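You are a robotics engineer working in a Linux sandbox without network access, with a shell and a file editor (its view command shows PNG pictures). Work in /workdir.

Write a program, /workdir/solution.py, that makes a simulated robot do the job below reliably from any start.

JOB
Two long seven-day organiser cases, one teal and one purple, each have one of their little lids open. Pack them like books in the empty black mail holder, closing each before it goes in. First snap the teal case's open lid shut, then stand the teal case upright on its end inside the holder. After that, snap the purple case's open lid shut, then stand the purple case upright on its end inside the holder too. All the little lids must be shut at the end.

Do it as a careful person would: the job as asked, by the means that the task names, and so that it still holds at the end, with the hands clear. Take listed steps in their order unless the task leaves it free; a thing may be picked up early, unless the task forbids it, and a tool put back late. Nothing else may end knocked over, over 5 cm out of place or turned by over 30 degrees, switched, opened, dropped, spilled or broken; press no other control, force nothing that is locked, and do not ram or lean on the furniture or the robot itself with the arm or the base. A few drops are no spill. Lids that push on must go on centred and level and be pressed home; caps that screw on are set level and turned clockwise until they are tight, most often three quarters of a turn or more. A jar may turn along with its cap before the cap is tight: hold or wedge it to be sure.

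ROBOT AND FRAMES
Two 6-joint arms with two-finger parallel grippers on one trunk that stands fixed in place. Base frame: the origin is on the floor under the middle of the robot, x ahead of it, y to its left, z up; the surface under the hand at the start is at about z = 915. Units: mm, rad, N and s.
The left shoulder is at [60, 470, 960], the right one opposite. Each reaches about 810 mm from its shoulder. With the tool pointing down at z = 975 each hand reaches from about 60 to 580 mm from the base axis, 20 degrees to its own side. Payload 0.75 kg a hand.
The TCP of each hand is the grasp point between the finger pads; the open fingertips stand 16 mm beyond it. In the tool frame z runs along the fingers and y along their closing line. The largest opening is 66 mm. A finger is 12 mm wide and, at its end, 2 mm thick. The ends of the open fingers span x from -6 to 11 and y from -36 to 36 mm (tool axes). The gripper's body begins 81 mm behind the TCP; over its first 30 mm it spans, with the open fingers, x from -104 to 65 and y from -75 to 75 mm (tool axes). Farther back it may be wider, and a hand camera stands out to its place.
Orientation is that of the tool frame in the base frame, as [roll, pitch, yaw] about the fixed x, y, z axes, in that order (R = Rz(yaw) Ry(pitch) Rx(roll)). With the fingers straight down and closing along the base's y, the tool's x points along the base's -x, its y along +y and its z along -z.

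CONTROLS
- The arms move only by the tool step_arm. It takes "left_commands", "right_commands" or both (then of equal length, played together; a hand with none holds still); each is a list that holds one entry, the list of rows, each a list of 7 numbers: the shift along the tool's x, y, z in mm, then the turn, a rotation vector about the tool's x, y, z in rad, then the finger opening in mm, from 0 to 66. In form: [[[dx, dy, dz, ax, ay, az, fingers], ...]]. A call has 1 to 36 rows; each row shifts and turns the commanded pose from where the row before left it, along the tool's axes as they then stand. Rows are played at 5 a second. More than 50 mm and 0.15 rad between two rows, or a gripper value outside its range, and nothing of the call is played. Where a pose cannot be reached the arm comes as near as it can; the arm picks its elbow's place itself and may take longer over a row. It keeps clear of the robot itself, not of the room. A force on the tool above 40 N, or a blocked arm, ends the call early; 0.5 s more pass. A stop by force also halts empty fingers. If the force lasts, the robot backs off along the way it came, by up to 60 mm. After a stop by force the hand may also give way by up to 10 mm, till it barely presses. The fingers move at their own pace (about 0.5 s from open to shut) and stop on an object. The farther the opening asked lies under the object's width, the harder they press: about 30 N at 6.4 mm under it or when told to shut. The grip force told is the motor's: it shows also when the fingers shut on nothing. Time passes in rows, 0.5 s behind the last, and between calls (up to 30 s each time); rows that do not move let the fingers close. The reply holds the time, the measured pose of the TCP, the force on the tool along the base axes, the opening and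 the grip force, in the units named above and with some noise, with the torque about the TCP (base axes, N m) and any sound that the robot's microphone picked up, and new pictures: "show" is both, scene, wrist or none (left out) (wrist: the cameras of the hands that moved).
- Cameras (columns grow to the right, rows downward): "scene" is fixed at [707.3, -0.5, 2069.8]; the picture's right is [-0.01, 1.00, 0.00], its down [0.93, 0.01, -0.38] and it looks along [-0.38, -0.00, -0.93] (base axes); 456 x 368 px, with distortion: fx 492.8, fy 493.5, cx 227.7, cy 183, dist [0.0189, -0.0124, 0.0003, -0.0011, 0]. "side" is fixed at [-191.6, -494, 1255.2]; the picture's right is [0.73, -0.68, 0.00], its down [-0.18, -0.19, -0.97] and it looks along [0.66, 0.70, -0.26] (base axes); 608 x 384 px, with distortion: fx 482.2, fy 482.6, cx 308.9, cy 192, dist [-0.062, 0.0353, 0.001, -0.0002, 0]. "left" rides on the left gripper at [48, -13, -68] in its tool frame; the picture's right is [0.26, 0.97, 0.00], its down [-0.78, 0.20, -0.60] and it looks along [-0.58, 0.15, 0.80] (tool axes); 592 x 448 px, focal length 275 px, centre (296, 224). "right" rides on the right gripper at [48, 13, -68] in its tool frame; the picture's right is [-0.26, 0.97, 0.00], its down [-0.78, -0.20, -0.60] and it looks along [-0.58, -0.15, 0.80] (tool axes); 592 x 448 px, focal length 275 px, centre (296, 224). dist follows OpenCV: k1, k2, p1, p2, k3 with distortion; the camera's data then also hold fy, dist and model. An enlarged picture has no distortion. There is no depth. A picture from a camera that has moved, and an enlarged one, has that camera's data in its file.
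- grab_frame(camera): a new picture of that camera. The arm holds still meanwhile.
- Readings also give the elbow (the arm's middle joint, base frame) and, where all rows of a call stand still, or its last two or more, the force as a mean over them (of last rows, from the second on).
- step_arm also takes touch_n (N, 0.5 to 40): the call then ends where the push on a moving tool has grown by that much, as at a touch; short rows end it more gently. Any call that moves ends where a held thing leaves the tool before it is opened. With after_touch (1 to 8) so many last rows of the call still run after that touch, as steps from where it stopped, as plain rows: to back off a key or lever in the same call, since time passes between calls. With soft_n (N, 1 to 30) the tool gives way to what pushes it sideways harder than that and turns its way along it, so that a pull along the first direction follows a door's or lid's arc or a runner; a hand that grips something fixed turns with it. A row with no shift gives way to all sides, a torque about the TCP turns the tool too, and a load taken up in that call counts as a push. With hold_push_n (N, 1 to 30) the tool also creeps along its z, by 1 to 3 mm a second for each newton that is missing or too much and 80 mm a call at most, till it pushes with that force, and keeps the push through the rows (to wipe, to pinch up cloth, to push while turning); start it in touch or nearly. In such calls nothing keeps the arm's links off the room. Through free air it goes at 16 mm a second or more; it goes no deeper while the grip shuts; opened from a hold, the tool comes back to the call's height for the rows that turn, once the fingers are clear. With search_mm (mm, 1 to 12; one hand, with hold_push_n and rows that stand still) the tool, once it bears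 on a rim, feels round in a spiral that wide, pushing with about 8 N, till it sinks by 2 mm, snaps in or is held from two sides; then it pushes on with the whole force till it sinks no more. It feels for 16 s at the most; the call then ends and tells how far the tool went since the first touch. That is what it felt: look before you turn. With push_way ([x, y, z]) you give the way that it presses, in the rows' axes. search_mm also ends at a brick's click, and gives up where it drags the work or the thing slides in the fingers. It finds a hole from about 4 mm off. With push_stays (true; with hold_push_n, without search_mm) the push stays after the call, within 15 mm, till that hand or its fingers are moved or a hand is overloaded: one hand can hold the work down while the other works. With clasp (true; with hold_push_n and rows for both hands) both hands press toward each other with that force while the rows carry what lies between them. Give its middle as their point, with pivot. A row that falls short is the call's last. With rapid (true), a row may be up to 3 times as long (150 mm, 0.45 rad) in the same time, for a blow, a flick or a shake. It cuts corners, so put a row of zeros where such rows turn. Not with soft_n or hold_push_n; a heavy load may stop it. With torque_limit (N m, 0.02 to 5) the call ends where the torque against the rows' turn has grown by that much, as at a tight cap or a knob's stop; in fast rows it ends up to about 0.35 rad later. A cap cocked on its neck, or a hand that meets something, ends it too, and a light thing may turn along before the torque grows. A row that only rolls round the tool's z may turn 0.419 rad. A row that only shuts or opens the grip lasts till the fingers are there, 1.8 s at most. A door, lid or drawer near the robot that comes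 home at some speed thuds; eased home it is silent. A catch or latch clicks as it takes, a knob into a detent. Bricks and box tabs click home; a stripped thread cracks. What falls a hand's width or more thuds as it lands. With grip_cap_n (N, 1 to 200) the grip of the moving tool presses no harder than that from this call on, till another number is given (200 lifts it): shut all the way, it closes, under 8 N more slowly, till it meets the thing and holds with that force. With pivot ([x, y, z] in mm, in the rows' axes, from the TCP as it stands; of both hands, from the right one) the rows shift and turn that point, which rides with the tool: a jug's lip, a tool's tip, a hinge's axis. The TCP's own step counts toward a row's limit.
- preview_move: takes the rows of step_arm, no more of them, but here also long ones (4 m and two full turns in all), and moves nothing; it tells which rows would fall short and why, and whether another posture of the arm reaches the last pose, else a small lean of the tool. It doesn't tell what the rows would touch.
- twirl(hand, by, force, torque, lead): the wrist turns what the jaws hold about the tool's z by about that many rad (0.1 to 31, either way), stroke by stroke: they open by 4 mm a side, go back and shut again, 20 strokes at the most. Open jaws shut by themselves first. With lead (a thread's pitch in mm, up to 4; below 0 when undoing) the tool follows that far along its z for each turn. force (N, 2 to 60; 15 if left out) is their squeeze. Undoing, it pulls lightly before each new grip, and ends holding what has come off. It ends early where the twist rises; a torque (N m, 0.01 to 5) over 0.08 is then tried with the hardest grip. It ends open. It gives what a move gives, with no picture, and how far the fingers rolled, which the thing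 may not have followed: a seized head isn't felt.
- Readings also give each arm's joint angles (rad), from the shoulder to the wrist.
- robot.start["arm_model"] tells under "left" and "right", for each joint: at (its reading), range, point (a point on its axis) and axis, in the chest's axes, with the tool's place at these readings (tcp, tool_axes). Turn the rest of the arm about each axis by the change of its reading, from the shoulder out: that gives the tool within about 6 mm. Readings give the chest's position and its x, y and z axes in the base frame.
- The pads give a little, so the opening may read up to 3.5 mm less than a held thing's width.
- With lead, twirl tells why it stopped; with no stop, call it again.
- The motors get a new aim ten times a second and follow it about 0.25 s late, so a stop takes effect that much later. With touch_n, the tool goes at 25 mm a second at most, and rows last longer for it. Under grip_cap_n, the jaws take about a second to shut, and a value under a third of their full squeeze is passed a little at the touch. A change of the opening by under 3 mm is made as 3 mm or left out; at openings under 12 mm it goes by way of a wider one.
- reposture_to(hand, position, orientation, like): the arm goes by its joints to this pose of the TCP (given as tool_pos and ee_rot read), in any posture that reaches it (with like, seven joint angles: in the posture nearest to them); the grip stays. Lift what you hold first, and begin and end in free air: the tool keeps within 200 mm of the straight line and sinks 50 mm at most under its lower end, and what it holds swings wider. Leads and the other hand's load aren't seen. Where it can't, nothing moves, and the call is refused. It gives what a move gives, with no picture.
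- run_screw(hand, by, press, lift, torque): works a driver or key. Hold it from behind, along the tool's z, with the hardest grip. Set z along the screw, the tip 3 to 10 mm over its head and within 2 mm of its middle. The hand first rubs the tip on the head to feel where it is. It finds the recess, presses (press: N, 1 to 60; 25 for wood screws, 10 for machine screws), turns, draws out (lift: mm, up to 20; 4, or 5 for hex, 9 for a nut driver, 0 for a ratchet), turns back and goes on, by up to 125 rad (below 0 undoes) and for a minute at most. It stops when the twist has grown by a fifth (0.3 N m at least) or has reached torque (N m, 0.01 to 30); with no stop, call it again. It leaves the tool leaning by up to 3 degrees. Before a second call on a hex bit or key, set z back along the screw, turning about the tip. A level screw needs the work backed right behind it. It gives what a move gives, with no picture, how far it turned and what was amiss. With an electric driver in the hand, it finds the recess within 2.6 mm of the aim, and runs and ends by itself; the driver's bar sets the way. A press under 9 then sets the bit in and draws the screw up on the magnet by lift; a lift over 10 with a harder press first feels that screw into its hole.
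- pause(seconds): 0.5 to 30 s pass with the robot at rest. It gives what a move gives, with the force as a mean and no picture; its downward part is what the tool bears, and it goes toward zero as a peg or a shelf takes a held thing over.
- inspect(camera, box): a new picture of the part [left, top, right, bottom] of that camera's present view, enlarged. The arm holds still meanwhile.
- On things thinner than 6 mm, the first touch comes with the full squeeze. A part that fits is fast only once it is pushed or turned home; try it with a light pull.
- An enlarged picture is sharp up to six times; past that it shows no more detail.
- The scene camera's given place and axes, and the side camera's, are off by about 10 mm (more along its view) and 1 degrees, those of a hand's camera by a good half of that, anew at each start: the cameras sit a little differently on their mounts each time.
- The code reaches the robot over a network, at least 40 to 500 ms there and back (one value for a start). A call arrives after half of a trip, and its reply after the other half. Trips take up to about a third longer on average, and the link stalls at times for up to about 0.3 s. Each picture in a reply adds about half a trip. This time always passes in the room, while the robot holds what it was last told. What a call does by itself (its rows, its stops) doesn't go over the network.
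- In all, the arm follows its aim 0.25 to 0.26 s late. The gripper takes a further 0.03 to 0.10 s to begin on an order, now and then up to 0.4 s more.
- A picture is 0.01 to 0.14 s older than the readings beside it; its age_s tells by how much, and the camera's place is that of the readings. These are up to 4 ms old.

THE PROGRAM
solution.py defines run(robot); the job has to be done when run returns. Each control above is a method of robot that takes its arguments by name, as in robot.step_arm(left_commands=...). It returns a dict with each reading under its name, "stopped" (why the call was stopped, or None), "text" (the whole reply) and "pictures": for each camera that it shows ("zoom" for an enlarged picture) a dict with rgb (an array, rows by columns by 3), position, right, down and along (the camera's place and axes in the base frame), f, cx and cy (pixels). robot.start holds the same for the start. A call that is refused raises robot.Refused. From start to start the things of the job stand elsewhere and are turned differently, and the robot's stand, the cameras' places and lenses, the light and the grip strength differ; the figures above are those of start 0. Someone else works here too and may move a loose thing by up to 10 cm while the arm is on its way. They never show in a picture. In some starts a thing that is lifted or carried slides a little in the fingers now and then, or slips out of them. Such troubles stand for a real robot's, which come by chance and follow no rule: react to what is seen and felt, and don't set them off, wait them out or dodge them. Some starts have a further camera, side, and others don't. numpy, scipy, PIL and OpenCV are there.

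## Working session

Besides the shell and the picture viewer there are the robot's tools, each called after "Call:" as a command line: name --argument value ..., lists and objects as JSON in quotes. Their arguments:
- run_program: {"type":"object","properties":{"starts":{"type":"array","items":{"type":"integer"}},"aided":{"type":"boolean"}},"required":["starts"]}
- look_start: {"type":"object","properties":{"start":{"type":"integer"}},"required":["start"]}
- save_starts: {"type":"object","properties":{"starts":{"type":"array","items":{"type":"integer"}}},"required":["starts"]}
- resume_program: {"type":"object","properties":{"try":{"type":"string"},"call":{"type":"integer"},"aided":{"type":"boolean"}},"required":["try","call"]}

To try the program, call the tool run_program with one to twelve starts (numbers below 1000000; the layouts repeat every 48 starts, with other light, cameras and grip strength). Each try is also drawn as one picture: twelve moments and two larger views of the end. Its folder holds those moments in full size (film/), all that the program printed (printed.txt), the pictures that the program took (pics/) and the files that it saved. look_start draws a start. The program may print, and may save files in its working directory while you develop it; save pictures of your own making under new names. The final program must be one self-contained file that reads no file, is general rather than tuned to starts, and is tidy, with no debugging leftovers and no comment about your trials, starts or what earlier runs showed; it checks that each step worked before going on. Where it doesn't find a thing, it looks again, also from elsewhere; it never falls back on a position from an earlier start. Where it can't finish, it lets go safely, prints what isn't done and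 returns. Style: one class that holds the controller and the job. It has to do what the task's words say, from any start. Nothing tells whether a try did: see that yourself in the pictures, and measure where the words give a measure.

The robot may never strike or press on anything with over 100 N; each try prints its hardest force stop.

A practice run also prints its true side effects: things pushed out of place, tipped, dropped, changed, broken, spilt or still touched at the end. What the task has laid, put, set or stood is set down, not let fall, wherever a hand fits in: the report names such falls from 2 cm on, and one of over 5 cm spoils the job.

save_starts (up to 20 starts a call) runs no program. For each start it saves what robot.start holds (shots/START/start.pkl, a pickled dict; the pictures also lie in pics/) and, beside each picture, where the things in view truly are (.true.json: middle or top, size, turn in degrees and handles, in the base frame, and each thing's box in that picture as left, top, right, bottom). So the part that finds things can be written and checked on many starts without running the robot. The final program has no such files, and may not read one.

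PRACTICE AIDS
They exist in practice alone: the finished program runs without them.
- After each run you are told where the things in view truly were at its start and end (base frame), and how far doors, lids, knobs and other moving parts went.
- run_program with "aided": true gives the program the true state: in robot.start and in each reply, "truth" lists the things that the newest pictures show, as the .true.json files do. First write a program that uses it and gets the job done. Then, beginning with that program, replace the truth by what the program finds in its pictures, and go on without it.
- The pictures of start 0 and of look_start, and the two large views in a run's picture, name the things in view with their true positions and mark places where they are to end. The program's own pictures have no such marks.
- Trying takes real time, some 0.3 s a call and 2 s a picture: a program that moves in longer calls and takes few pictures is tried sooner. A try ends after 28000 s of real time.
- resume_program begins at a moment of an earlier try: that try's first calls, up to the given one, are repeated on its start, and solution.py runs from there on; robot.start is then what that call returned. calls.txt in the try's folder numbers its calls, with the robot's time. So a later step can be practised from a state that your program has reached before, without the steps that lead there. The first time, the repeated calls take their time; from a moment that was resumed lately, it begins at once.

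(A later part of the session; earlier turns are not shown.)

Call:
run_program --starts '[348,349,350,351,352,353,354,355,356,357,358,359]' --aided false

```text
start 348: the program ran to its end; ended at 723 s after 361 calls; force stops 1, the hardest at 40 N; side effects: none; picture: runs/018_start348/film.png
truly, at the start (base frame, mm): wednesday lid middle [352.0, 237.0, 971.0], turned to 70.0 degrees (shut 0.0, open 110.0); pill organiser middle [359.0, 226.0, 928.0], turned 35.0 degrees; mail holder top [216.0, 244.0, 919.0], turned 45.0 degrees; spare friday lid middle [446.0, 182.0, 971.0], turned to 70.0 degrees (shut 0.0, open 110.0); pill organiser middle [414.0, 120.0, 928.0], turned 52.0 degrees; mail holder middle [216.0, 244.0, 1040.0], turned 45.0 degrees; tuesday lid middle [336.0, 200.0, 943.0], turned to -0.0 degrees (shut 0.0, open 110.0); thursday lid middle [392.0, 239.0, 943.0], turned to -0.0 degrees (shut 0.0, open 110.0); monday lid middle [308.0, 180.0, 943.0], turned to -0.0 degrees (shut 0.0, open 110.0); friday lid middle [419.0, 259.0, 943.0], turned to -0.0 degrees (shut 0.0, open 110.0); sunday lid middle [281.0, 161.0, 943.0], turned to -0.0 degrees (shut 0.0, open 110.0); saturday lid middle [447.0, 278.0, 943.0], turned to -0.0 degrees (shut 0.0, open 110.0); spare thursday lid middle [442.0, 142.0, 943.0], turned to -0.0 degrees (shut 0.0, open 110.0); spare saturday lid middle [483.0, 196.0, 943.0], turned to -0.0 degrees (shut 0.0, open 110.0); spare wednesday lid middle [421.0, 115.0, 943.0], turned to -0.0 degrees (shut 0.0, open 110.0); supper plan note middle [456.0, 541.0, 1100.0], turned -45.0 degrees
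truly, at the end (base frame, mm): wednesday lid middle [239.0, 248.0, 1038.0], turned to 0.0 degrees (shut 0.0, open 110.0); pill organiser middle [246.0, 265.0, 1038.0], turned -29.0 degrees; mail holder top [216.0, 244.0, 919.0], turned 45.0 degrees; spare friday lid middle [183.0, 181.0, 970.0], turned to 0.0 degrees (shut 0.0, open 110.0); pill organiser middle [183.0, 199.0, 1038.0], turned -30.0 degrees; spare monday lid middle [183.0, 181.0, 1106.0], turned to 0.0 degrees (shut 0.0, open 110.0); spare sunday lid middle [183.0, 181.0, 1140.0], turned to 0.0 degrees (shut 0.0, open 110.0); spare tuesday lid middle [183.0, 181.0, 1072.0], turned to 0.0 degrees (shut 0.0, open 110.0); spare wednesday lid middle [183.0, 181.0, 1038.0], turned to 0.0 degrees (shut 0.0, open 110.0); mail holder middle [216.0, 244.0, 1040.0], turned 45.0 degrees; monday lid middle [239.0, 248.0, 1106.0], turned to 0.0 degrees (shut 0.0, open 110.0); sunday lid middle [239.0, 248.0, 1140.0], turned to 0.0 degrees (shut 0.0, open 110.0); spare thursday lid middle [183.0, 181.0, 1004.0], turned to 0.0 degrees (shut 0.0, open 110.0); tuesday lid middle [239.0, 248.0, 1072.0], turned to 0.0 degrees (shut 0.0, open 110.0); thursday lid middle [239.0, 248.0, 1004.0], turned to 0.0 degrees (shut 0.0, open 110.0); spare saturday lid middle [183.0, 181.0, 936.0], turned to 0.0 degrees (shut 0.0, open 110.0)
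truly, parts that move: wednesday lid turns from 0 (shut) to 110 (open) degrees: 70 at the start, -0 to 70 on the way, 0 at the end; spare friday lid turns from 0 (shut) to 110 (open) degrees: 70 at the start, -0 to 70 on the way, 0 at the end; tuesday lid turns from 0 (shut) to 110 (open) degrees: -0 at the start, -0 to -0 on the way, 0 at the end; thursday lid turns from 0 (shut) to 110 (open) degrees: -0 at the start, -0 to -0 on the way, 0 at the end; monday lid turns from 0 (shut) to 110 (open) degrees: -0 at the start, -0 to -0 on the way, 0 at the end; friday lid turns from 0 (shut) to 110 (open) degrees: -0 at the start, -0 to -0 on the way, 0 at the end; sunday lid turns from 0 (shut) to 110 (open) degrees: -0 at the start, -0 to -0 on the way, 0 at the end; saturday lid turns from 0 (shut) to 110 (open) degrees: -0 at the start, -0 to -0 on the way, 0 at the end
setback: the right arm has met something

start 349: the simulator could not run this start; take another

start 350: the program ran to its end; ended at 373 s after 224 calls; force stops 0; side effects: none; picture: runs/018_start350/film.png
truly, at the start (base frame, mm): wednesday lid middle [472.0, -96.0, 971.0], turned to 70.0 degrees (shut 0.0, open 110.0); pill organiser middle [475.0, -108.0, 928.0], turned 15.0 degrees; mail holder top [375.0, 20.0, 919.0], turned 0.0 degrees; spare friday lid middle [297.0, -224.0, 971.0], turned to 70.0 degrees (shut 0.0, open 110.0); pill organiser middle [366.0, -224.0, 928.0], turned 169.0 degrees; spare thursday lid middle [334.0, -210.0, 943.0], turned to -0.0 degrees (shut 0.0, open 110.0); spare wednesday lid middle [367.0, -216.0, 943.0], turned to -0.0 degrees (shut 0.0, open 110.0); spare saturday lid middle [267.0, -197.0, 943.0], turned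 to -0.0 degrees (shut 0.0, open 110.0); sun lotion tube middle [405.0, -365.0, 965.0], turned -155.0 degrees; spare tuesday lid middle [401.0, -223.0, 943.0], turned to -0.0 degrees (shut 0.0, open 110.0); spare monday lid middle [434.0, -229.0, 943.0], turned to -0.0 degrees (shut 0.0, open 110.0); hand cream tube middle [470.0, -345.0, 982.0], turned -165.0 degrees; sunday lid middle [378.0, -142.0, 943.0], turned to -0.0 degrees (shut 0.0, open 110.0); spare sunday lid middle [468.0, -235.0, 943.0], turned to -0.0 degrees (shut 0.0, open 110.0); craft glue bottle middle [455.0, -450.0, 990.0], turned 180.0 degrees; monday lid middle [411.0, -133.0, 943.0], turned to -0.0 degrees (shut 0.0, open 110.0)
truly, at the end (base frame, mm): wednesday lid middle [336.0, 13.0, 1038.0], turned to 0.0 degrees (shut 0.0, open 110.0); pill organiser middle [344.0, 29.0, 1038.0], turned -87.0 degrees; mail holder top [375.0, 20.0, 919.0], turned 0.0 degrees; spare friday lid middle [433.0, 13.0, 1106.0], turned to 0.0 degrees (shut 0.0, open 110.0); pill organiser middle [425.0, 28.0, 1038.0], turned 90.0 degrees; thursday lid middle [336.0, 13.0, 1004.0], turned to 0.0 degrees (shut 0.0, open 110.0); friday lid middle [336.0, 13.0, 970.0], turned to 0.0 degrees (shut 0.0, open 110.0); saturday lid middle [336.0, 13.0, 936.0], turned to 0.0 degrees (shut 0.0, open 110.0); tuesday lid middle [336.0, 13.0, 1072.0], turned to 0.0 degrees (shut 0.0, open 110.0); monday lid middle [336.0, 13.0, 1106.0], turned to 0.0 degrees (shut 0.0, open 110.0); sunday lid middle [336.0, 13.0, 1140.0], turned to 0.0 degrees (shut 0.0, open 110.0); mail holder middle [375.0, 20.0, 1040.0], turned 0.0 degrees
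truly, parts that move: wednesday lid turns from 0 (shut) to 110 (open) degrees: 70 at the start, -0 to 70 on the way, 0 at the end; spare friday lid turns from 0 (shut) to 110 (open) degrees: 70 at the start, -0 to 70 on the way, 0 at the end; spare thursday lid turns from 0 (shut) to 110 (open) degrees: -0 at the start, -0 to -0 on the way, 0 at the end; spare wednesday lid turns from 0 (shut) to 110 (open) degrees: -0 at the start, -0 to -0 on the way, 0 at the end; spare saturday lid turns from 0 (shut) to 110 (open) degrees: -0 at the start, -0 to -0 on the way, 0 at the end; spare tuesday lid turns from 0 (shut) to 110 (open) degrees: -0 at the start, -0 to -0 on the way, 0 at the end; spare monday lid turns from 0 (shut) to 110 (open) degrees: -0 at the start, -0 to -0 on the way, -0 at the end; sunday lid turns from 0 (shut) to 110 (open) degrees: -0 at the start, -0 to -0 on the way, 0 at the end

start 351: the program ran to its end; ended at 448 s after 245 calls; force stops 0; side effects: none; picture: runs/018_start351/film.png
truly, at the start (base frame, mm): wednesday lid middle [359.0, -35.0, 971.0], turned to 70.0 degrees (shut 0.0, open 110.0); pill organiser middle [358.0, -48.0, 928.0], turned -3.0 degrees; mail holder top [323.0, 59.0, 920.0], turned 3.0 degrees; spare friday lid middle [251.0, -165.0, 971.0], turned to 70.0 degrees (shut 0.0, open 110.0); pill organiser middle [320.0, -172.0, 928.0], turned 164.0 degrees; mail holder middle [322.0, 63.0, 1041.0], turned 3.0 degrees; monday lid middle [290.0, -53.0, 943.0], turned to -0.0 degrees (shut 0.0, open 110.0); sunday lid middle [256.0, -51.0, 943.0], turned to -0.0 degrees (shut 0.0, open 110.0); tuesday lid middle [324.0, -55.0, 943.0], turned to -0.0 degrees (shut 0.0, open 110.0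); spare thursday lid middle [290.0, -155.0, 943.0], turned to -0.0 degrees (shut 0.0, open 110.0); spare wednesday lid middle [322.0, -164.0, 943.0], turned to -0.0 degrees (shut 0.0, open 110.0); sun lotion tube middle [355.0, -315.0, 965.0], turned -155.0 degrees; spare tuesday lid middle [355.0, -174.0, 943.0], turned to -0.0 degrees (shut 0.0, open 110.0); thursday lid middle [392.0, -58.0, 943.0], turned to -0.0 degrees (shut 0.0, open 110.0); spare saturday lid middle [224.0, -136.0, 943.0], turned to -0.0 degrees (shut 0.0, open 110.0); spare monday lid middle [388.0, -183.0, 943.0], turned to -0.0 degrees (shut 0.0, open 110.0)
truly, at the end (base frame, mm): wednesday lid middle [385.0, 56.0, 1038.0], turned to -0.0 degrees (shut 0.0, open 110.0); pill organiser middle [379.0, 73.0, 1038.0], turned 91.0 degrees; mail holder top [323.0, 59.0, 919.0], turned 3.0 degrees; spare friday lid middle [293.0, 51.0, 1106.0], turned to 0.0 degrees (shut 0.0, open 110.0); pill organiser middle [283.0, 66.0, 1038.0], turned 90.0 degrees; spare saturday lid middle [293.0, 51.0, 1140.0], turned to 0.0 degrees (shut 0.0, open 110.0); spare thursday lid middle [293.0, 51.0, 1072.0], turned to 0.0 degrees (shut 0.0, open 110.0); spare wednesday lid middle [293.0, 51.0, 1038.0], turned to 0.0 degrees (shut 0.0, open 110.0); sun lotion tube middle [355.0, -315.0, 965.0], turned -155.0 degrees; spare tuesday lid middle [293.0, 51.0, 1004.0], turned to 0.0 degrees (shut 0.0, open 110.0); spare monday lid middle [293.0, 51.0, 970.0], turned to 0.0 degrees (shut 0.0, open 110.0)
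truly, parts that move: wednesday lid turns from 0 (shut) to 110 (open) degrees: 70 at the start, -0 to 70 on the way, -0 at the end; spare friday lid turns from 0 (shut) to 110 (open) degrees: 70 at the start, -0 to 70 on the way, 0 at the end; monday lid turns from 0 (shut) to 110 (open) degrees: -0 at the start, -0 to -0 on the way, -0 at the end; sunday lid turns from 0 (shut) to 110 (open) degrees: -0 at the start, -0 to -0 on the way, 0 at the end; tuesday lid turns from 0 (shut) to 110 (open) degrees: -0 at the start, -0 to -0 on the way, 0 at the end; spare thursday lid turns from 0 (shut) to 110 (open) degrees: -0 at the start, -0 to -0 on the way, 0 at the end; spare wednesday lid turns from 0 (shut) to 110 (open) degrees: -0 at the start, -0 to -0 on the way, 0 at the end; spare tuesday lid turns from 0 (shut) to 110 (open) degrees: -0 at the start, -0 to -0 on the way, 0 at the end

start 352: the program ran to its end; ended at 640 s after 355 calls; force stops 0; side effects: none; picture: runs/018_start352/film.png
truly, at the start (base frame, mm): wednesday lid middle [317.0, 204.0, 971.0], turned to 70.0 degrees (shut 0.0, open 110.0); pill organiser middle [312.0, 216.0, 928.0], turned -156.0 degrees; mail holder top [216.0, 315.0, 919.0], turned 45.0 degrees; spare friday lid middle [371.0, 99.0, 971.0], turned to 70.0 degrees (shut 0.0, open 110.0); pill organiser middle [410.0, 156.0, 928.0], turned -135.0 degrees; mail holder middle [216.0, 315.0, 1040.0], turned 45.0 degrees; leaf magnet middle [453.0, 608.0, 1213.0], turned -45.0 degrees; supper plan note middle [456.0, 612.0, 1100.0], turned -45.0 degrees; melon magnet middle [486.0, 578.0, 1345.0], turned -45.0 degrees; monday lid middle [371.0, 251.0, 943.0], turned to -0.0 degrees (shut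 0.0, open 110.0); sunday lid middle [402.0, 265.0, 943.0], turned to -0.0 degrees (shut 0.0, open 110.0); pizza magnet middle [592.0, 472.0, 1105.0], turned -45.0 degrees; tuesday lid middle [340.0, 237.0, 943.0], turned to -0.0 degrees (shut 0.0, open 110.0); plumber magnet middle [596.0, 469.0, 1185.0], turned -45.0 degrees; thursday lid middle [277.0, 209.0, 943.0], turned to -0.0 degrees (shut 0.0, open 110.0); lawn magnet middle [589.0, 476.0, 1025.0], turned -45.0 degrees
truly, at the end (base frame, mm): wednesday lid middle [247.0, 323.0, 1038.0], turned to 0.0 degrees (shut 0.0, open 110.0); pill organiser middle [230.0, 328.0, 1038.0], turned 143.0 degrees; spare friday lid middle [180.0, 264.0, 1106.0], turned to 0.0 degrees (shut 0.0, open 110.0); pill organiser middle [171.0, 279.0, 1038.0], turned 146.0 degrees; spare saturday lid middle [180.0, 264.0, 1140.0], turned to 0.0 degrees (shut 0.0, open 110.0); spare thursday lid middle [180.0, 264.0, 1072.0], turned to 0.0 degrees (shut 0.0, open 110.0); spare wednesday lid middle [180.0, 264.0, 1038.0], turned to -0.0 degrees (shut 0.0, open 110.0); spare tuesday lid middle [180.0, 264.0, 1004.0], turned to 0.0 degrees (shut 0.0, open 110.0); spare monday lid middle [180.0, 264.0, 970.0], turned to -0.0 degrees (shut 0.0, open 110.0); mail holder middle [216.0, 315.0, 1040.0], turned 45.0 degrees; saturday lid middle [247.0, 323.0, 1140.0], turned to 0.0 degrees (shut 0.0, open 110.0); friday lid middle [247.0, 323.0, 1106.0], turned to 0.0 degrees (shut 0.0, open 110.0); thursday lid middle [247.0, 323.0, 1072.0], turned to 0.0 degrees (shut 0.0, open 110.0); spare sunday lid middle [180.0, 264.0, 936.0], turned to -0.0 degrees (shut 0.0, open 110.0); tuesday lid middle [247.0, 323.0, 1004.0], turned to 0.0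 degrees (shut 0.0, open 110.0); monday lid middle [247.0, 323.0, 970.0], turned to 0.0 degrees (shut 0.0, open 110.0)
truly, parts that move: wednesday lid turns from 0 (shut) to 110 (open) degrees: 70 at the start, -0 to 70 on the way, 0 at the end; spare friday lid turns from 0 (shut) to 110 (open) degrees: 70 at the start, -0 to 70 on the way, 0 at the end; monday lid turns from 0 (shut) to 110 (open) degrees: -0 at the start, -0 to -0 on the way, 0 at the end; sunday lid turns from 0 (shut) to 110 (open) degrees: -0 at the start, -0 to -0 on the way, 0 at the end; tuesday lid turns from 0 (shut) to 110 (open) degrees: -0 at the start, -0 to -0 on the way, 0 at the end; thursday lid turns from 0 (shut) to 110 (open) degrees: -0 at the start, -0 to -0 on the way, 0 at the end; friday lid turns from 0 (shut) to 110 (open) degrees: -0 at the start, -0 to -0 on the way, 0 at the end; saturday lid turns from 0 (shut) to 110 (open) degrees: -0 at the start, -0 to -0 on the way, 0 at the end

start 353: the program ran to its end; ended at 1348 s after 473 calls; force stops 0; side effects: week box is still touched; week box was dropped, not set down; picture: runs/018_start353/film.png
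truly, at the start (base frame, mm): wednesday lid middle [366.0, 227.0, 971.0], turned to 70.0 degrees (shut 0.0, open 110.0); pill organiser middle [371.0, 216.0, 928.0], turned 24.0 degrees; mail holder top [286.0, 315.0, 919.0], turned 45.0 degrees; spare friday lid middle [498.0, 193.0, 971.0], turned to 70.0 degrees (shut 0.0, open 110.0); pill organiser middle [465.0, 132.0, 928.0], turned 51.0 degrees; mail holder middle [286.0, 315.0, 1040.0], turned 45.0 degrees; thursday lid middle [406.0, 222.0, 943.0], turned to -0.0 degrees (shut 0.0, open 110.0); friday lid middle [437.0, 235.0, 943.0], turned to -0.0 degrees (shut 0.0, open 110.0); tuesday lid middle [343.0, 195.0, 943.0], turned to -0.0 degrees (shut 0.0, open 110.0); saturday lid middle [468.0, 249.0, 943.0], turned to -0.0 degrees (shut 0.0, open 110.0); monday lid middle [312.0, 181.0, 943.0], turned to -0.0 degrees (shut 0.0, open 110.0); sunday lid middle [281.0, 167.0, 943.0], turned to -0.0 degrees (shut 0.0, open 110.0); supper plan note middle [527.0, 612.0, 1100.0], turned -45.0 degrees; leaf magnet middle [523.0, 608.0, 1213.0], turned -45.0 degrees; spare saturday lid middle [536.0, 206.0, 943.0], turned to -0.0 degrees (shut 0.0, open 110.0); spare thursday lid middle [492.0, 153.0, 943.0], turned to -0.0 degrees (shut 0.0, open 110.0)
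truly, at the end (base frame, mm): wednesday lid middle [-89.0, 292.0, 911.0], turned to 40.8 degrees (shut 0.0, open 110.0); pill organiser middle [-84.0, 299.0, 877.0], turned -122.0 degrees; mail holder top [286.0, 315.0, 919.0], turned 45.0 degrees; spare friday lid middle [498.0, 193.0, 971.0], turned to 70.0 degrees (shut 0.0, open 110.0); pill organiser middle [465.0, 132.0, 928.0], turned 51.0 degrees; sunday lid middle [-40.0, 383.0, 919.0], turned to -0.0 degrees (shut 0.0, open 110.0); monday lid middle [-58.0, 356.0, 910.0], turned to -0.0 degrees (shut 0.0, open 110.0); tuesday lid middle [-75.0, 328.0, 901.0], turned to -0.0 degrees (shut 0.0, open 110.0); thursday lid middle [-111.0, 273.0, 883.0], turned to -0.0 degrees (shut 0.0, open 110.0); friday lid middle [-128.0, 245.0, 874.0], turned to -0.0 degrees (shut 0.0, open 110.0); saturday lid middle [-146.0, 217.0, 865.0], turned to -0.0 degrees (shut 0.0, open 110.0); mail holder middle [286.0, 315.0, 1040.0], turned 45.0 degrees
truly, parts that move: wednesday lid turns from 0 (shut) to 110 (open) degrees: 70 at the start, 40.8 to 70 on the way, 40.8 at the end; spare friday lid turns from 0 (shut) to 110 (open) degrees: 70 at the start, 70 to 70 on the way, 70 at the end; thursday lid turns from 0 (shut) to 110 (open) degrees: -0 at the start, -0 to -0 on the way, -0 at the end; friday lid turns from 0 (shut) to 110 (open) degrees: -0 at the start, -0 to -0 on the way, -0 at the end; tuesday lid turns from 0 (shut) to 110 (open) degrees: -0 at the start, -0 to -0 on the way, -0 at the end; saturday lid turns from 0 (shut) to 110 (open) degrees: -0 at the start, -0 to -0 on the way, -0 at the end; monday lid turns from 0 (shut) to 110 (open) degrees: -0 at the start, -0 to -0 on the way, -0 at the end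; sunday lid turns from 0 (shut) to 110 (open) degrees: -0 at the start, -0 to -0 on the way, -0 at the end
setback: the teal case is not seen where it should be
setback: the teal case is not seen where it should be
setback: the teal case is not seen where it should be
setback: the teal case is not seen where it should be
setback: the left arm has met something
setback: the teal case has slipped out of the fingers
setback: the teal case is not to be seen
setback: the teal case is not to be seen
setback: the teal case is not to be seen
setback: the teal case is not to be seen
setback: the teal case is not to be seen
setback: the teal case is not to be seen
setback: the teal case is not to be seen
setback: the teal case is not to be seen
setback: the teal case is not to be seen
not done: the last check of where everything is
not done: the teal case doesn't stand in the holder
not done: a lid of the purple case is open
not done: the purple case doesn't stand in the holder

start 354: the program ran to its end; ended at 350 s after 206 calls; force stops 0; side effects: none; picture: runs/018_start354/film.png
truly, at the start (base frame, mm): wednesday lid middle [379.0, -144.0, 971.0], turned to 70.0 degrees (shut 0.0, open 110.0); pill organiser middle [381.0, -156.0, 928.0], turned 7.0 degrees; mail holder top [375.0, -30.0, 919.0], turned 0.0 degrees; spare friday lid middle [312.0, -283.0, 971.0], turned to 70.0 degrees (shut 0.0, open 110.0); pill organiser middle [381.0, -273.0, 928.0], turned 178.0 degrees; sun lotion tube middle [405.0, -415.0, 965.0], turned -155.0 degrees; spare saturday lid middle [279.0, -261.0, 943.0], turned to -0.0 degrees (shut 0.0, open 110.0); hand cream tube middle [470.0, -395.0, 982.0], turned -165.0 degrees; spare thursday lid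 middle [347.0, -264.0, 943.0], turned to -0.0 degrees (shut 0.0, open 110.0); craft glue bottle middle [455.0, -500.0, 990.0], turned 180.0 degrees; spare wednesday lid middle [381.0, -265.0, 943.0], turned to -0.0 degrees (shut 0.0, open 110.0); spare tuesday lid middle [415.0, -266.0, 943.0], turned to -0.0 degrees (shut 0.0, open 110.0); spare monday lid middle [449.0, -267.0, 943.0], turned to -0.0 degrees (shut 0.0, open 110.0); sunday lid middle [281.0, -177.0, 943.0], turned to -0.0 degrees (shut 0.0, open 110.0); monday lid middle [314.0, -173.0, 943.0], turned to -0.0 degrees (shut 0.0, open 110.0); spare sunday lid middle [483.0, -269.0, 943.0], turned to -0.0 degrees (shut 0.0, open 110.0)
truly, at the end (base frame, mm): wednesday lid middle [342.0, -37.0, 1038.0], turned to 0.0 degrees (shut 0.0, open 110.0); pill organiser middle [350.0, -21.0, 1038.0], turned -89.0 degrees; spare friday lid middle [437.0, -37.0, 1106.0], turned to 0.0 degrees (shut 0.0, open 110.0); pill organiser middle [429.0, -22.0, 1038.0], turned 89.0 degrees; sunday lid middle [342.0, -37.0, 1140.0], turned to -0.0 degrees (shut 0.0, open 110.0); monday lid middle [342.0, -37.0, 1106.0], turned to 0.0 degrees (shut 0.0, open 110.0); tuesday lid middle [342.0, -37.0, 1072.0], turned to 0.0 degrees (shut 0.0, open 110.0); thursday lid middle [342.0, -37.0, 1004.0], turned to 0.0 degrees (shut 0.0, open 110.0); friday lid middle [342.0, -37.0, 970.0], turned to 0.0 degrees (shut 0.0, open 110.0); saturday lid middle [342.0, -37.0, 936.0], turned to 0.0 degrees (shut 0.0, open 110.0); mail holder middle [375.0, -30.0, 1040.0], turned 0.0 degrees
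truly, parts that move: wednesday lid turns from 0 (shut) to 110 (open) degrees: 70 at the start, -0 to 70 on the way, 0 at the end; spare friday lid turns from 0 (shut) to 110 (open) degrees: 70 at the start, -0 to 70 on the way, 0 at the end; spare saturday lid turns from 0 (shut) to 110 (open) degrees: -0 at the start, -0 to -0 on the way, 0 at the end; spare thursday lid turns from 0 (shut) to 110 (open) degrees: -0 at the start, -0 to -0 on the way, 0 at the end; spare wednesday lid turns from 0 (shut) to 110 (open) degrees: -0 at the start, -0 to -0 on the way, 0 at the end; spare tuesday lid turns from 0 (shut) to 110 (open) degrees: -0 at the start, -0 to -0 on the way, 0 at the end; spare monday lid turns from 0 (shut) to 110 (open) degrees: -0 at the start, -0 to -0 on the way, 0 at the end; sunday lid turns from 0 (shut) to 110 (open) degrees: -0 at the start, -0 to -0 on the way, -0 at the end

start 355: the program ran to its end; ended at 602 s after 345 calls; force stops 0; side effects: none; picture: runs/018_start355/film.png
truly, at the start (base frame, mm): wednesday lid middle [323.0, 209.0, 971.0], turned to 70.0 degrees (shut 0.0, open 110.0); pill organiser middle [332.0, 201.0, 928.0], turned 51.0 degrees; mail holder top [216.0, 244.0, 919.0], turned 45.0 degrees; spare friday lid middle [445.0, 126.0, 971.0], turned to 70.0 degrees (shut 0.0, open 110.0); pill organiser middle [390.0, 84.0, 928.0], turned 26.0 degrees; saturday lid middle [403.0, 275.0, 943.0], turned to -0.0 degrees (shut 0.0, open 110.0); friday lid middle [382.0, 248.0, 943.0], turned to -0.0 degrees (shut 0.0, open 110.0); mail holder middle [216.0, 244.0, 1040.0], turned 45.0 degrees; thursday lid middle [360.0, 222.0, 943.0], turned to -0.0 degrees (shut 0.0, open 110.0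); supper plan note middle [456.0, 541.0, 1100.0], turned -45.0 degrees; tuesday lid middle [317.0, 169.0, 943.0], turned to -0.0 degrees (shut 0.0, open 110.0); leaf magnet middle [453.0, 538.0, 1213.0], turned -45.0 degrees; pizza magnet middle [592.0, 401.0, 1105.0], turned -45.0 degrees; lawn magnet middle [589.0, 405.0, 1025.0], turned -45.0 degrees; plumber magnet middle [596.0, 398.0, 1185.0], turned -45.0 degrees; monday lid middle [296.0, 143.0, 943.0], turned to -0.0 degrees (shut 0.0, open 110.0)
truly, at the end (base frame, mm): wednesday lid middle [253.0, 283.0, 1038.0], turned to 0.0 degrees (shut 0.0, open 110.0); pill organiser middle [270.0, 278.0, 1038.0], turned 135.0 degrees; mail holder top [216.0, 244.0, 919.0], turned 45.0 degrees; spare friday lid middle [197.0, 210.0, 970.0], turned to 0.0 degrees (shut 0.0, open 110.0); pill organiser middle [198.0, 227.0, 1038.0], turned -44.0 degrees; spare monday lid middle [197.0, 210.0, 1106.0], turned to 0.0 degrees (shut 0.0, open 110.0); spare sunday lid middle [197.0, 210.0, 1140.0], turned to 0.0 degrees (shut 0.0, open 110.0); spare tuesday lid middle [197.0, 210.0, 1072.0], turned to 0.0 degrees (shut 0.0, open 110.0); spare wednesday lid middle [197.0, 210.0, 1038.0], turned to 0.0 degrees (shut 0.0, open 110.0); mail holder middle [216.0, 244.0, 1040.0], turned 45.0 degrees; spare thursday lid middle [197.0, 210.0, 1004.0], turned to 0.0 degrees (shut 0.0, open 110.0); friday lid middle [253.0, 283.0, 1106.0], turned to 0.0 degrees (shut 0.0, open 110.0); saturday lid middle [253.0, 283.0, 1140.0], turned to 0.0 degrees (shut 0.0, open 110.0); thursday lid middle [253.0, 283.0, 1072.0], turned to 0.0 degrees (shut 0.0, open 110.0); tuesday lid middle [253.0, 283.0, 1004.0], turned to 0.0 degrees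 (shut 0.0, open 110.0); spare saturday lid middle [197.0, 210.0, 936.0], turned to 0.0 degrees (shut 0.0, open 110.0)
truly, parts that move: wednesday lid turns from 0 (shut) to 110 (open) degrees: 70 at the start, -0 to 70 on the way, 0 at the end; spare friday lid turns from 0 (shut) to 110 (open) degrees: 70 at the start, -0 to 70 on the way, 0 at the end; saturday lid turns from 0 (shut) to 110 (open) degrees: -0 at the start, -0 to -0 on the way, 0 at the end; friday lid turns from 0 (shut) to 110 (open) degrees: -0 at the start, -0 to -0 on the way, 0 at the end; thursday lid turns from 0 (shut) to 110 (open) degrees: -0 at the start, -0 to -0 on the way, 0 at the end; tuesday lid turns from 0 (shut) to 110 (open) degrees: -0 at the start, -0 to -0 on the way, 0 at the end; monday lid turns from 0 (shut) to 110 (open) degrees: -0 at the start, -0 to -0 on the way, 0 at the end; sunday lid turns from 0 (shut) to 110 (open) degrees: -0 at the start, -0 to -0 on the way, 0 at the end

start 356: the program ran to its end; ended at 378 s after 214 calls; force stops 1, the hardest at 40 N; side effects: none; picture: runs/018_start356/film.png
truly, at the start (base frame, mm): wednesday lid middle [394.0, -92.0, 971.0], turned to 70.0 degrees (shut 0.0, open 110.0); pill organiser middle [392.0, -104.0, 928.0], turned -11.0 degrees; mail holder top [375.0, 20.0, 919.0], turned 0.0 degrees; spare friday lid middle [340.0, -222.0, 971.0], turned to 70.0 degrees (shut 0.0, open 110.0); pill organiser middle [409.0, -220.0, 928.0], turned 171.0 degrees; sun lotion tube middle [405.0, -365.0, 965.0], turned -155.0 degrees; spare saturday lid middle [310.0, -196.0, 943.0], turned to -0.0 degrees (shut 0.0, open 110.0); spare thursday lid middle [377.0, -207.0, 943.0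], turned to -0.0 degrees (shut 0.0, open 110.0); spare wednesday lid middle [410.0, -212.0, 943.0], turned to -0.0 degrees (shut 0.0, open 110.0); hand cream tube middle [470.0, -345.0, 982.0], turned -165.0 degrees; spare tuesday lid middle [444.0, -217.0, 943.0], turned to -0.0 degrees (shut 0.0, open 110.0); spare monday lid middle [477.0, -223.0, 943.0], turned to -0.0 degrees (shut 0.0, open 110.0); craft glue bottle middle [455.0, -450.0, 990.0], turned -180.0 degrees; tuesday lid middle [357.0, -106.0, 943.0], turned to -0.0 degrees (shut 0.0, open 110.0); monday lid middle [324.0, -99.0, 943.0], turned to -0.0 degrees (shut 0.0, open 110.0); sunday lid middle [290.0, -93.0, 943.0], turned to -0.0 degrees (shut 0.0, open 110.0)
truly, at the end (base frame, mm): wednesday lid middle [344.0, 14.0, 1038.0], turned to 0.0 degrees (shut 0.0, open 110.0); pill organiser middle [335.0, 30.0, 1038.0], turned 90.0 degrees; spare friday lid middle [435.0, 14.0, 1106.0], turned to 0.0 degrees (shut 0.0, open 110.0); pill organiser middle [429.0, 31.0, 1038.0], turned 91.0 degrees; friday lid middle [344.0, 14.0, 1106.0], turned to 0.0 degrees (shut 0.0, open 110.0); saturday lid middle [344.0, 14.0, 1140.0], turned to 0.0 degrees (shut 0.0, open 110.0); thursday lid middle [344.0, 14.0, 1072.0], turned to 0.0 degrees (shut 0.0, open 110.0); tuesday lid middle [344.0, 14.0, 1004.0], turned to 0.0 degrees (shut 0.0, open 110.0); monday lid middle [344.0, 14.0, 970.0], turned to 0.0 degrees (shut 0.0, open 110.0); sunday lid middle [344.0, 14.0, 936.0], turned to 0.0 degrees (shut 0.0, open 110.0)
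truly, parts that move: wednesday lid turns from 0 (shut) to 110 (open) degrees: 70 at the start, -0 to 70 on the way, 0 at the end; spare friday lid turns from 0 (shut) to 110 (open) degrees: 70 at the start, -0 to 70 on the way, 0 at the end; spare saturday lid turns from 0 (shut) to 110 (open) degrees: -0 at the start, -0 to -0 on the way, 0 at the end; spare thursday lid turns from 0 (shut) to 110 (open) degrees: -0 at the start, -0 to -0 on the way, 0 at the end; spare wednesday lid turns from 0 (shut) to 110 (open) degrees: -0 at the start, -0 to -0 on the way, -0 at the end; spare tuesday lid turns from 0 (shut) to 110 (open) degrees: -0 at the start, -0 to -0 on the way, 0 at the end; spare monday lid turns from 0 (shut) to 110 (open) degrees: -0 at the start, -0 to -0 on the way, 0 at the end; tuesday lid turns from 0 (shut) to 110 (open) degrees: -0 at the start, -0 to -0 on the way, 0 at the end

start 357: the simulator could not run this start; take another

start 358: the program ran to its end; ended at 358 s after 211 calls; force stops 0; side effects: none; picture: runs/018_start358/film.png
truly, at the start (base frame, mm): wednesday lid middle [375.0, -122.0, 971.0], turned to 70.0 degrees (shut 0.0, open 110.0); pill organiser middle [373.0, -134.0, 928.0], turned -7.0 degrees; mail holder top [375.0, 20.0, 919.0], turned 0.0 degrees; spare friday lid middle [503.0, -199.0, 971.0], turned to 70.0 degrees (shut 0.0, open 110.0); pill organiser middle [435.0, -213.0, 928.0], turned 2.0 degrees; sun lotion tube middle [405.0, -365.0, 965.0], turned -155.0 degrees; spare sunday lid middle [333.0, -224.0, 943.0], turned to -0.0 degrees (shut 0.0, open 110.0); spare monday lid middle [367.0, -223.0, 943.0], turned to -0.0 degrees (shut 0.0, open 110.0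); hand cream tube middle [470.0, -345.0, 982.0], turned -165.0 degrees; spare tuesday lid middle [401.0, -222.0, 943.0], turned to -0.0 degrees (shut 0.0, open 110.0); spare wednesday lid middle [435.0, -221.0, 943.0], turned to -0.0 degrees (shut 0.0, open 110.0); craft glue bottle middle [455.0, -450.0, 990.0], turned 180.0 degrees; spare thursday lid middle [469.0, -220.0, 943.0], turned to -0.0 degrees (shut 0.0, open 110.0); tuesday lid middle [338.0, -138.0, 943.0], turned to -0.0 degrees (shut 0.0, open 110.0); monday lid middle [304.0, -133.0, 943.0], turned to -0.0 degrees (shut 0.0, open 110.0); thursday lid middle [406.0, -147.0, 943.0], turned to -0.0 degrees (shut 0.0, open 110.0)
truly, at the end (base frame, mm): wednesday lid middle [429.0, 15.0, 1038.0], turned to 0.0 degrees (shut 0.0, open 110.0); pill organiser middle [437.0, 30.0, 1038.0], turned -89.0 degrees; mail holder top [375.0, 20.0, 919.0], turned 0.0 degrees; spare friday lid middle [337.0, 10.0, 970.0], turned to 0.0 degrees (shut 0.0, open 110.0); pill organiser middle [347.0, 24.0, 1038.0], turned -88.0 degrees; spare thursday lid middle [337.0, 10.0, 1004.0], turned to 0.0 degrees (shut 0.0, open 110.0); spare wednesday lid middle [337.0, 10.0, 1038.0], turned to -0.0 degrees (shut 0.0, open 110.0); spare saturday lid middle [337.0, 10.0, 936.0], turned to 0.0 degrees (shut 0.0, open 110.0); spare tuesday lid middle [337.0, 10.0, 1072.0], turned to 0.0 degrees (shut 0.0, open 110.0); spare monday lid middle [337.0, 10.0, 1106.0], turned to 0.0 degrees (shut 0.0, open 110.0); spare sunday lid middle [337.0, 10.0, 1140.0], turned to 0.0 degrees (shut 0.0, open 110.0); mail holder middle [375.0, 20.0, 1040.0], turned 0.0 degrees
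truly, parts that move: wednesday lid turns from 0 (shut) to 110 (open) degrees: 70 at the start, -0 to 70 on the way, 0 at the end; spare friday lid turns from 0 (shut) to 110 (open) degrees: 70 at the start, -0 to 70 on the way, 0 at the end; spare sunday lid turns from 0 (shut) to 110 (open) degrees: -0 at the start, -0 to -0 on the way, 0 at the end; spare monday lid turns from 0 (shut) to 110 (open) degrees: -0 at the start, -0 to -0 on the way, 0 at the end; spare tuesday lid turns from 0 (shut) to 110 (open) degrees: -0 at the start, -0 to -0 on the way, 0 at the end; spare wednesday lid turns from 0 (shut) to 110 (open) degrees: -0 at the start, -0 to -0 on the way, -0 at the end; spare thursday lid turns from 0 (shut) to 110 (open) degrees: -0 at the start, -0 to -0 on the way, 0 at the end; tuesday lid turns from 0 (shut) to 110 (open) degrees: -0 at the start, -0 to -0 on the way, 0 at the end

start 359: the program ran to its end; ended at 585 s after 349 calls; force stops 0; side effects: none; picture: runs/018_start359/film.png
truly, at the start (base frame, mm): wednesday lid middle [395.0, 227.0, 971.0], turned to 70.0 degrees (shut 0.0, open 110.0); pill organiser middle [402.0, 216.0, 928.0], turned 33.0 degrees; mail holder top [286.0, 244.0, 919.0], turned 45.0 degrees; spare friday lid middle [399.0, 25.0, 971.0], turned to 70.0 degrees (shut 0.0, open 110.0); pill organiser middle [426.0, 88.0, 928.0], turned -124.0 degrees; supper plan note middle [527.0, 541.0, 1100.0], turned -45.0 degrees; mail holder middle [286.0, 244.0, 1040.0], turned 45.0 degrees; friday lid middle [463.0, 247.0, 943.0], turned to -0.0 degrees (shut 0.0, open 110.0); saturday lid middle [492.0, 265.0, 943.0], turned to -0.0 degrees (shut 0.0, open 110.0); thursday lid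 middle [435.0, 228.0, 943.0], turned to -0.0 degrees (shut 0.0, open 110.0); tuesday lid middle [378.0, 191.0, 943.0], turned to -0.0 degrees (shut 0.0, open 110.0); monday lid middle [349.0, 172.0, 943.0], turned to -0.0 degrees (shut 0.0, open 110.0); pizza magnet middle [663.0, 401.0, 1105.0], turned -45.0 degrees; lawn magnet middle [660.0, 405.0, 1025.0], turned -45.0 degrees; spare sunday lid middle [477.0, 177.0, 943.0], turned to -0.0 degrees (shut 0.0, open 110.0); sunday lid middle [321.0, 154.0, 943.0], turned to -0.0 degrees (shut 0.0, open 110.0)
truly, at the end (base frame, mm): wednesday lid middle [354.0, 280.0, 1038.0], turned to 0.0 degrees (shut 0.0, open 110.0); pill organiser middle [338.0, 284.0, 1038.0], turned 136.0 degrees; mail holder top [286.0, 244.0, 919.0], turned 45.0 degrees; spare friday lid middle [253.0, 198.0, 1106.0], turned to 0.0 degrees (shut 0.0, open 110.0); pill organiser middle [239.0, 208.0, 1038.0], turned 138.0 degrees; spare saturday lid middle [253.0, 198.0, 1140.0], turned to 0.0 degrees (shut 0.0, open 110.0); spare thursday lid middle [253.0, 198.0, 1072.0], turned to 0.0 degrees (shut 0.0, open 110.0); spare wednesday lid middle [253.0, 198.0, 1038.0], turned to 0.0 degrees (shut 0.0, open 110.0); spare tuesday lid middle [253.0, 198.0, 1004.0], turned to 0.0 degrees (shut 0.0, open 110.0); mail holder middle [286.0, 244.0, 1040.0], turned 45.0 degrees; spare monday lid middle [253.0, 198.0, 970.0], turned to 0.0 degrees (shut 0.0, open 110.0); spare sunday lid middle [253.0, 198.0, 936.0], turned to 0.0 degrees (shut 0.0, open 110.0); friday lid middle [354.0, 280.0, 1106.0], turned to 0.0 degrees (shut 0.0, open 110.0); saturday lid middle [354.0, 280.0, 1140.0], turned to 0.0 degrees (shut 0.0, open 110.0); thursday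 lid middle [354.0, 280.0, 1072.0], turned to 0.0 degrees (shut 0.0, open 110.0); tuesday lid middle [354.0, 280.0, 1004.0], turned to 0.0 degrees (shut 0.0, open 110.0)
truly, parts that move: wednesday lid turns from 0 (shut) to 110 (open) degrees: 70 at the start, -0 to 70 on the way, 0 at the end; spare friday lid turns from 0 (shut) to 110 (open) degrees: 70 at the start, -0 to 70 on the way, 0 at the end; friday lid turns from 0 (shut) to 110 (open) degrees: -0 at the start, -0 to -0 on the way, 0 at the end; saturday lid turns from 0 (shut) to 110 (open) degrees: -0 at the start, -0 to -0 on the way, 0 at the end; thursday lid turns from 0 (shut) to 110 (open) degrees: -0 at the start, -0 to -0 on the way, 0 at the end; tuesday lid turns from 0 (shut) to 110 (open) degrees: -0 at the start, -0 to -0 on the way, 0 at the end; monday lid turns from 0 (shut) to 110 (open) degrees: -0 at the start, -0 to -0 on the way, 0 at the end; spare sunday lid turns from 0 (shut) to 110 (open) degrees: -0 at the start, -0 to -0 on the way, 0 at the end
```

```bash
cd /workdir; ls; ls runs | tail -15; cat runs/018_start353/printed.txt | head -100
```

```text
dev
pics
runs
shots
solution.py
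src
start0
017_start342
017_start344
017_start345
017_start346
017_start347
018_start348
018_start350
018_start351
018_start352
018_start353
018_start354
018_start355
018_start356
018_start358
018_start359
setback: the teal case is not seen where it should be
setback: the teal case is not seen where it should be
setback: the teal case is not seen where it should be
setback: the teal case is not seen where it should be
setback: the left arm has met something
setback: the teal case has slipped out of the fingers
setback: the teal case is not to be seen
setback: the teal case is not to be seen
setback: the teal case is not to be seen
setback: the teal case is not to be seen
setback: the teal case is not to be seen
setback: the teal case is not to be seen
setback: the teal case is not to be seen
setback: the teal case is not to be seen
setback: the teal case is not to be seen
not done: the last check of where everything is
not done: the teal case doesn't stand in the holder
not done: a lid of the purple case is open
not done: the purple case doesn't stand in the holder
```

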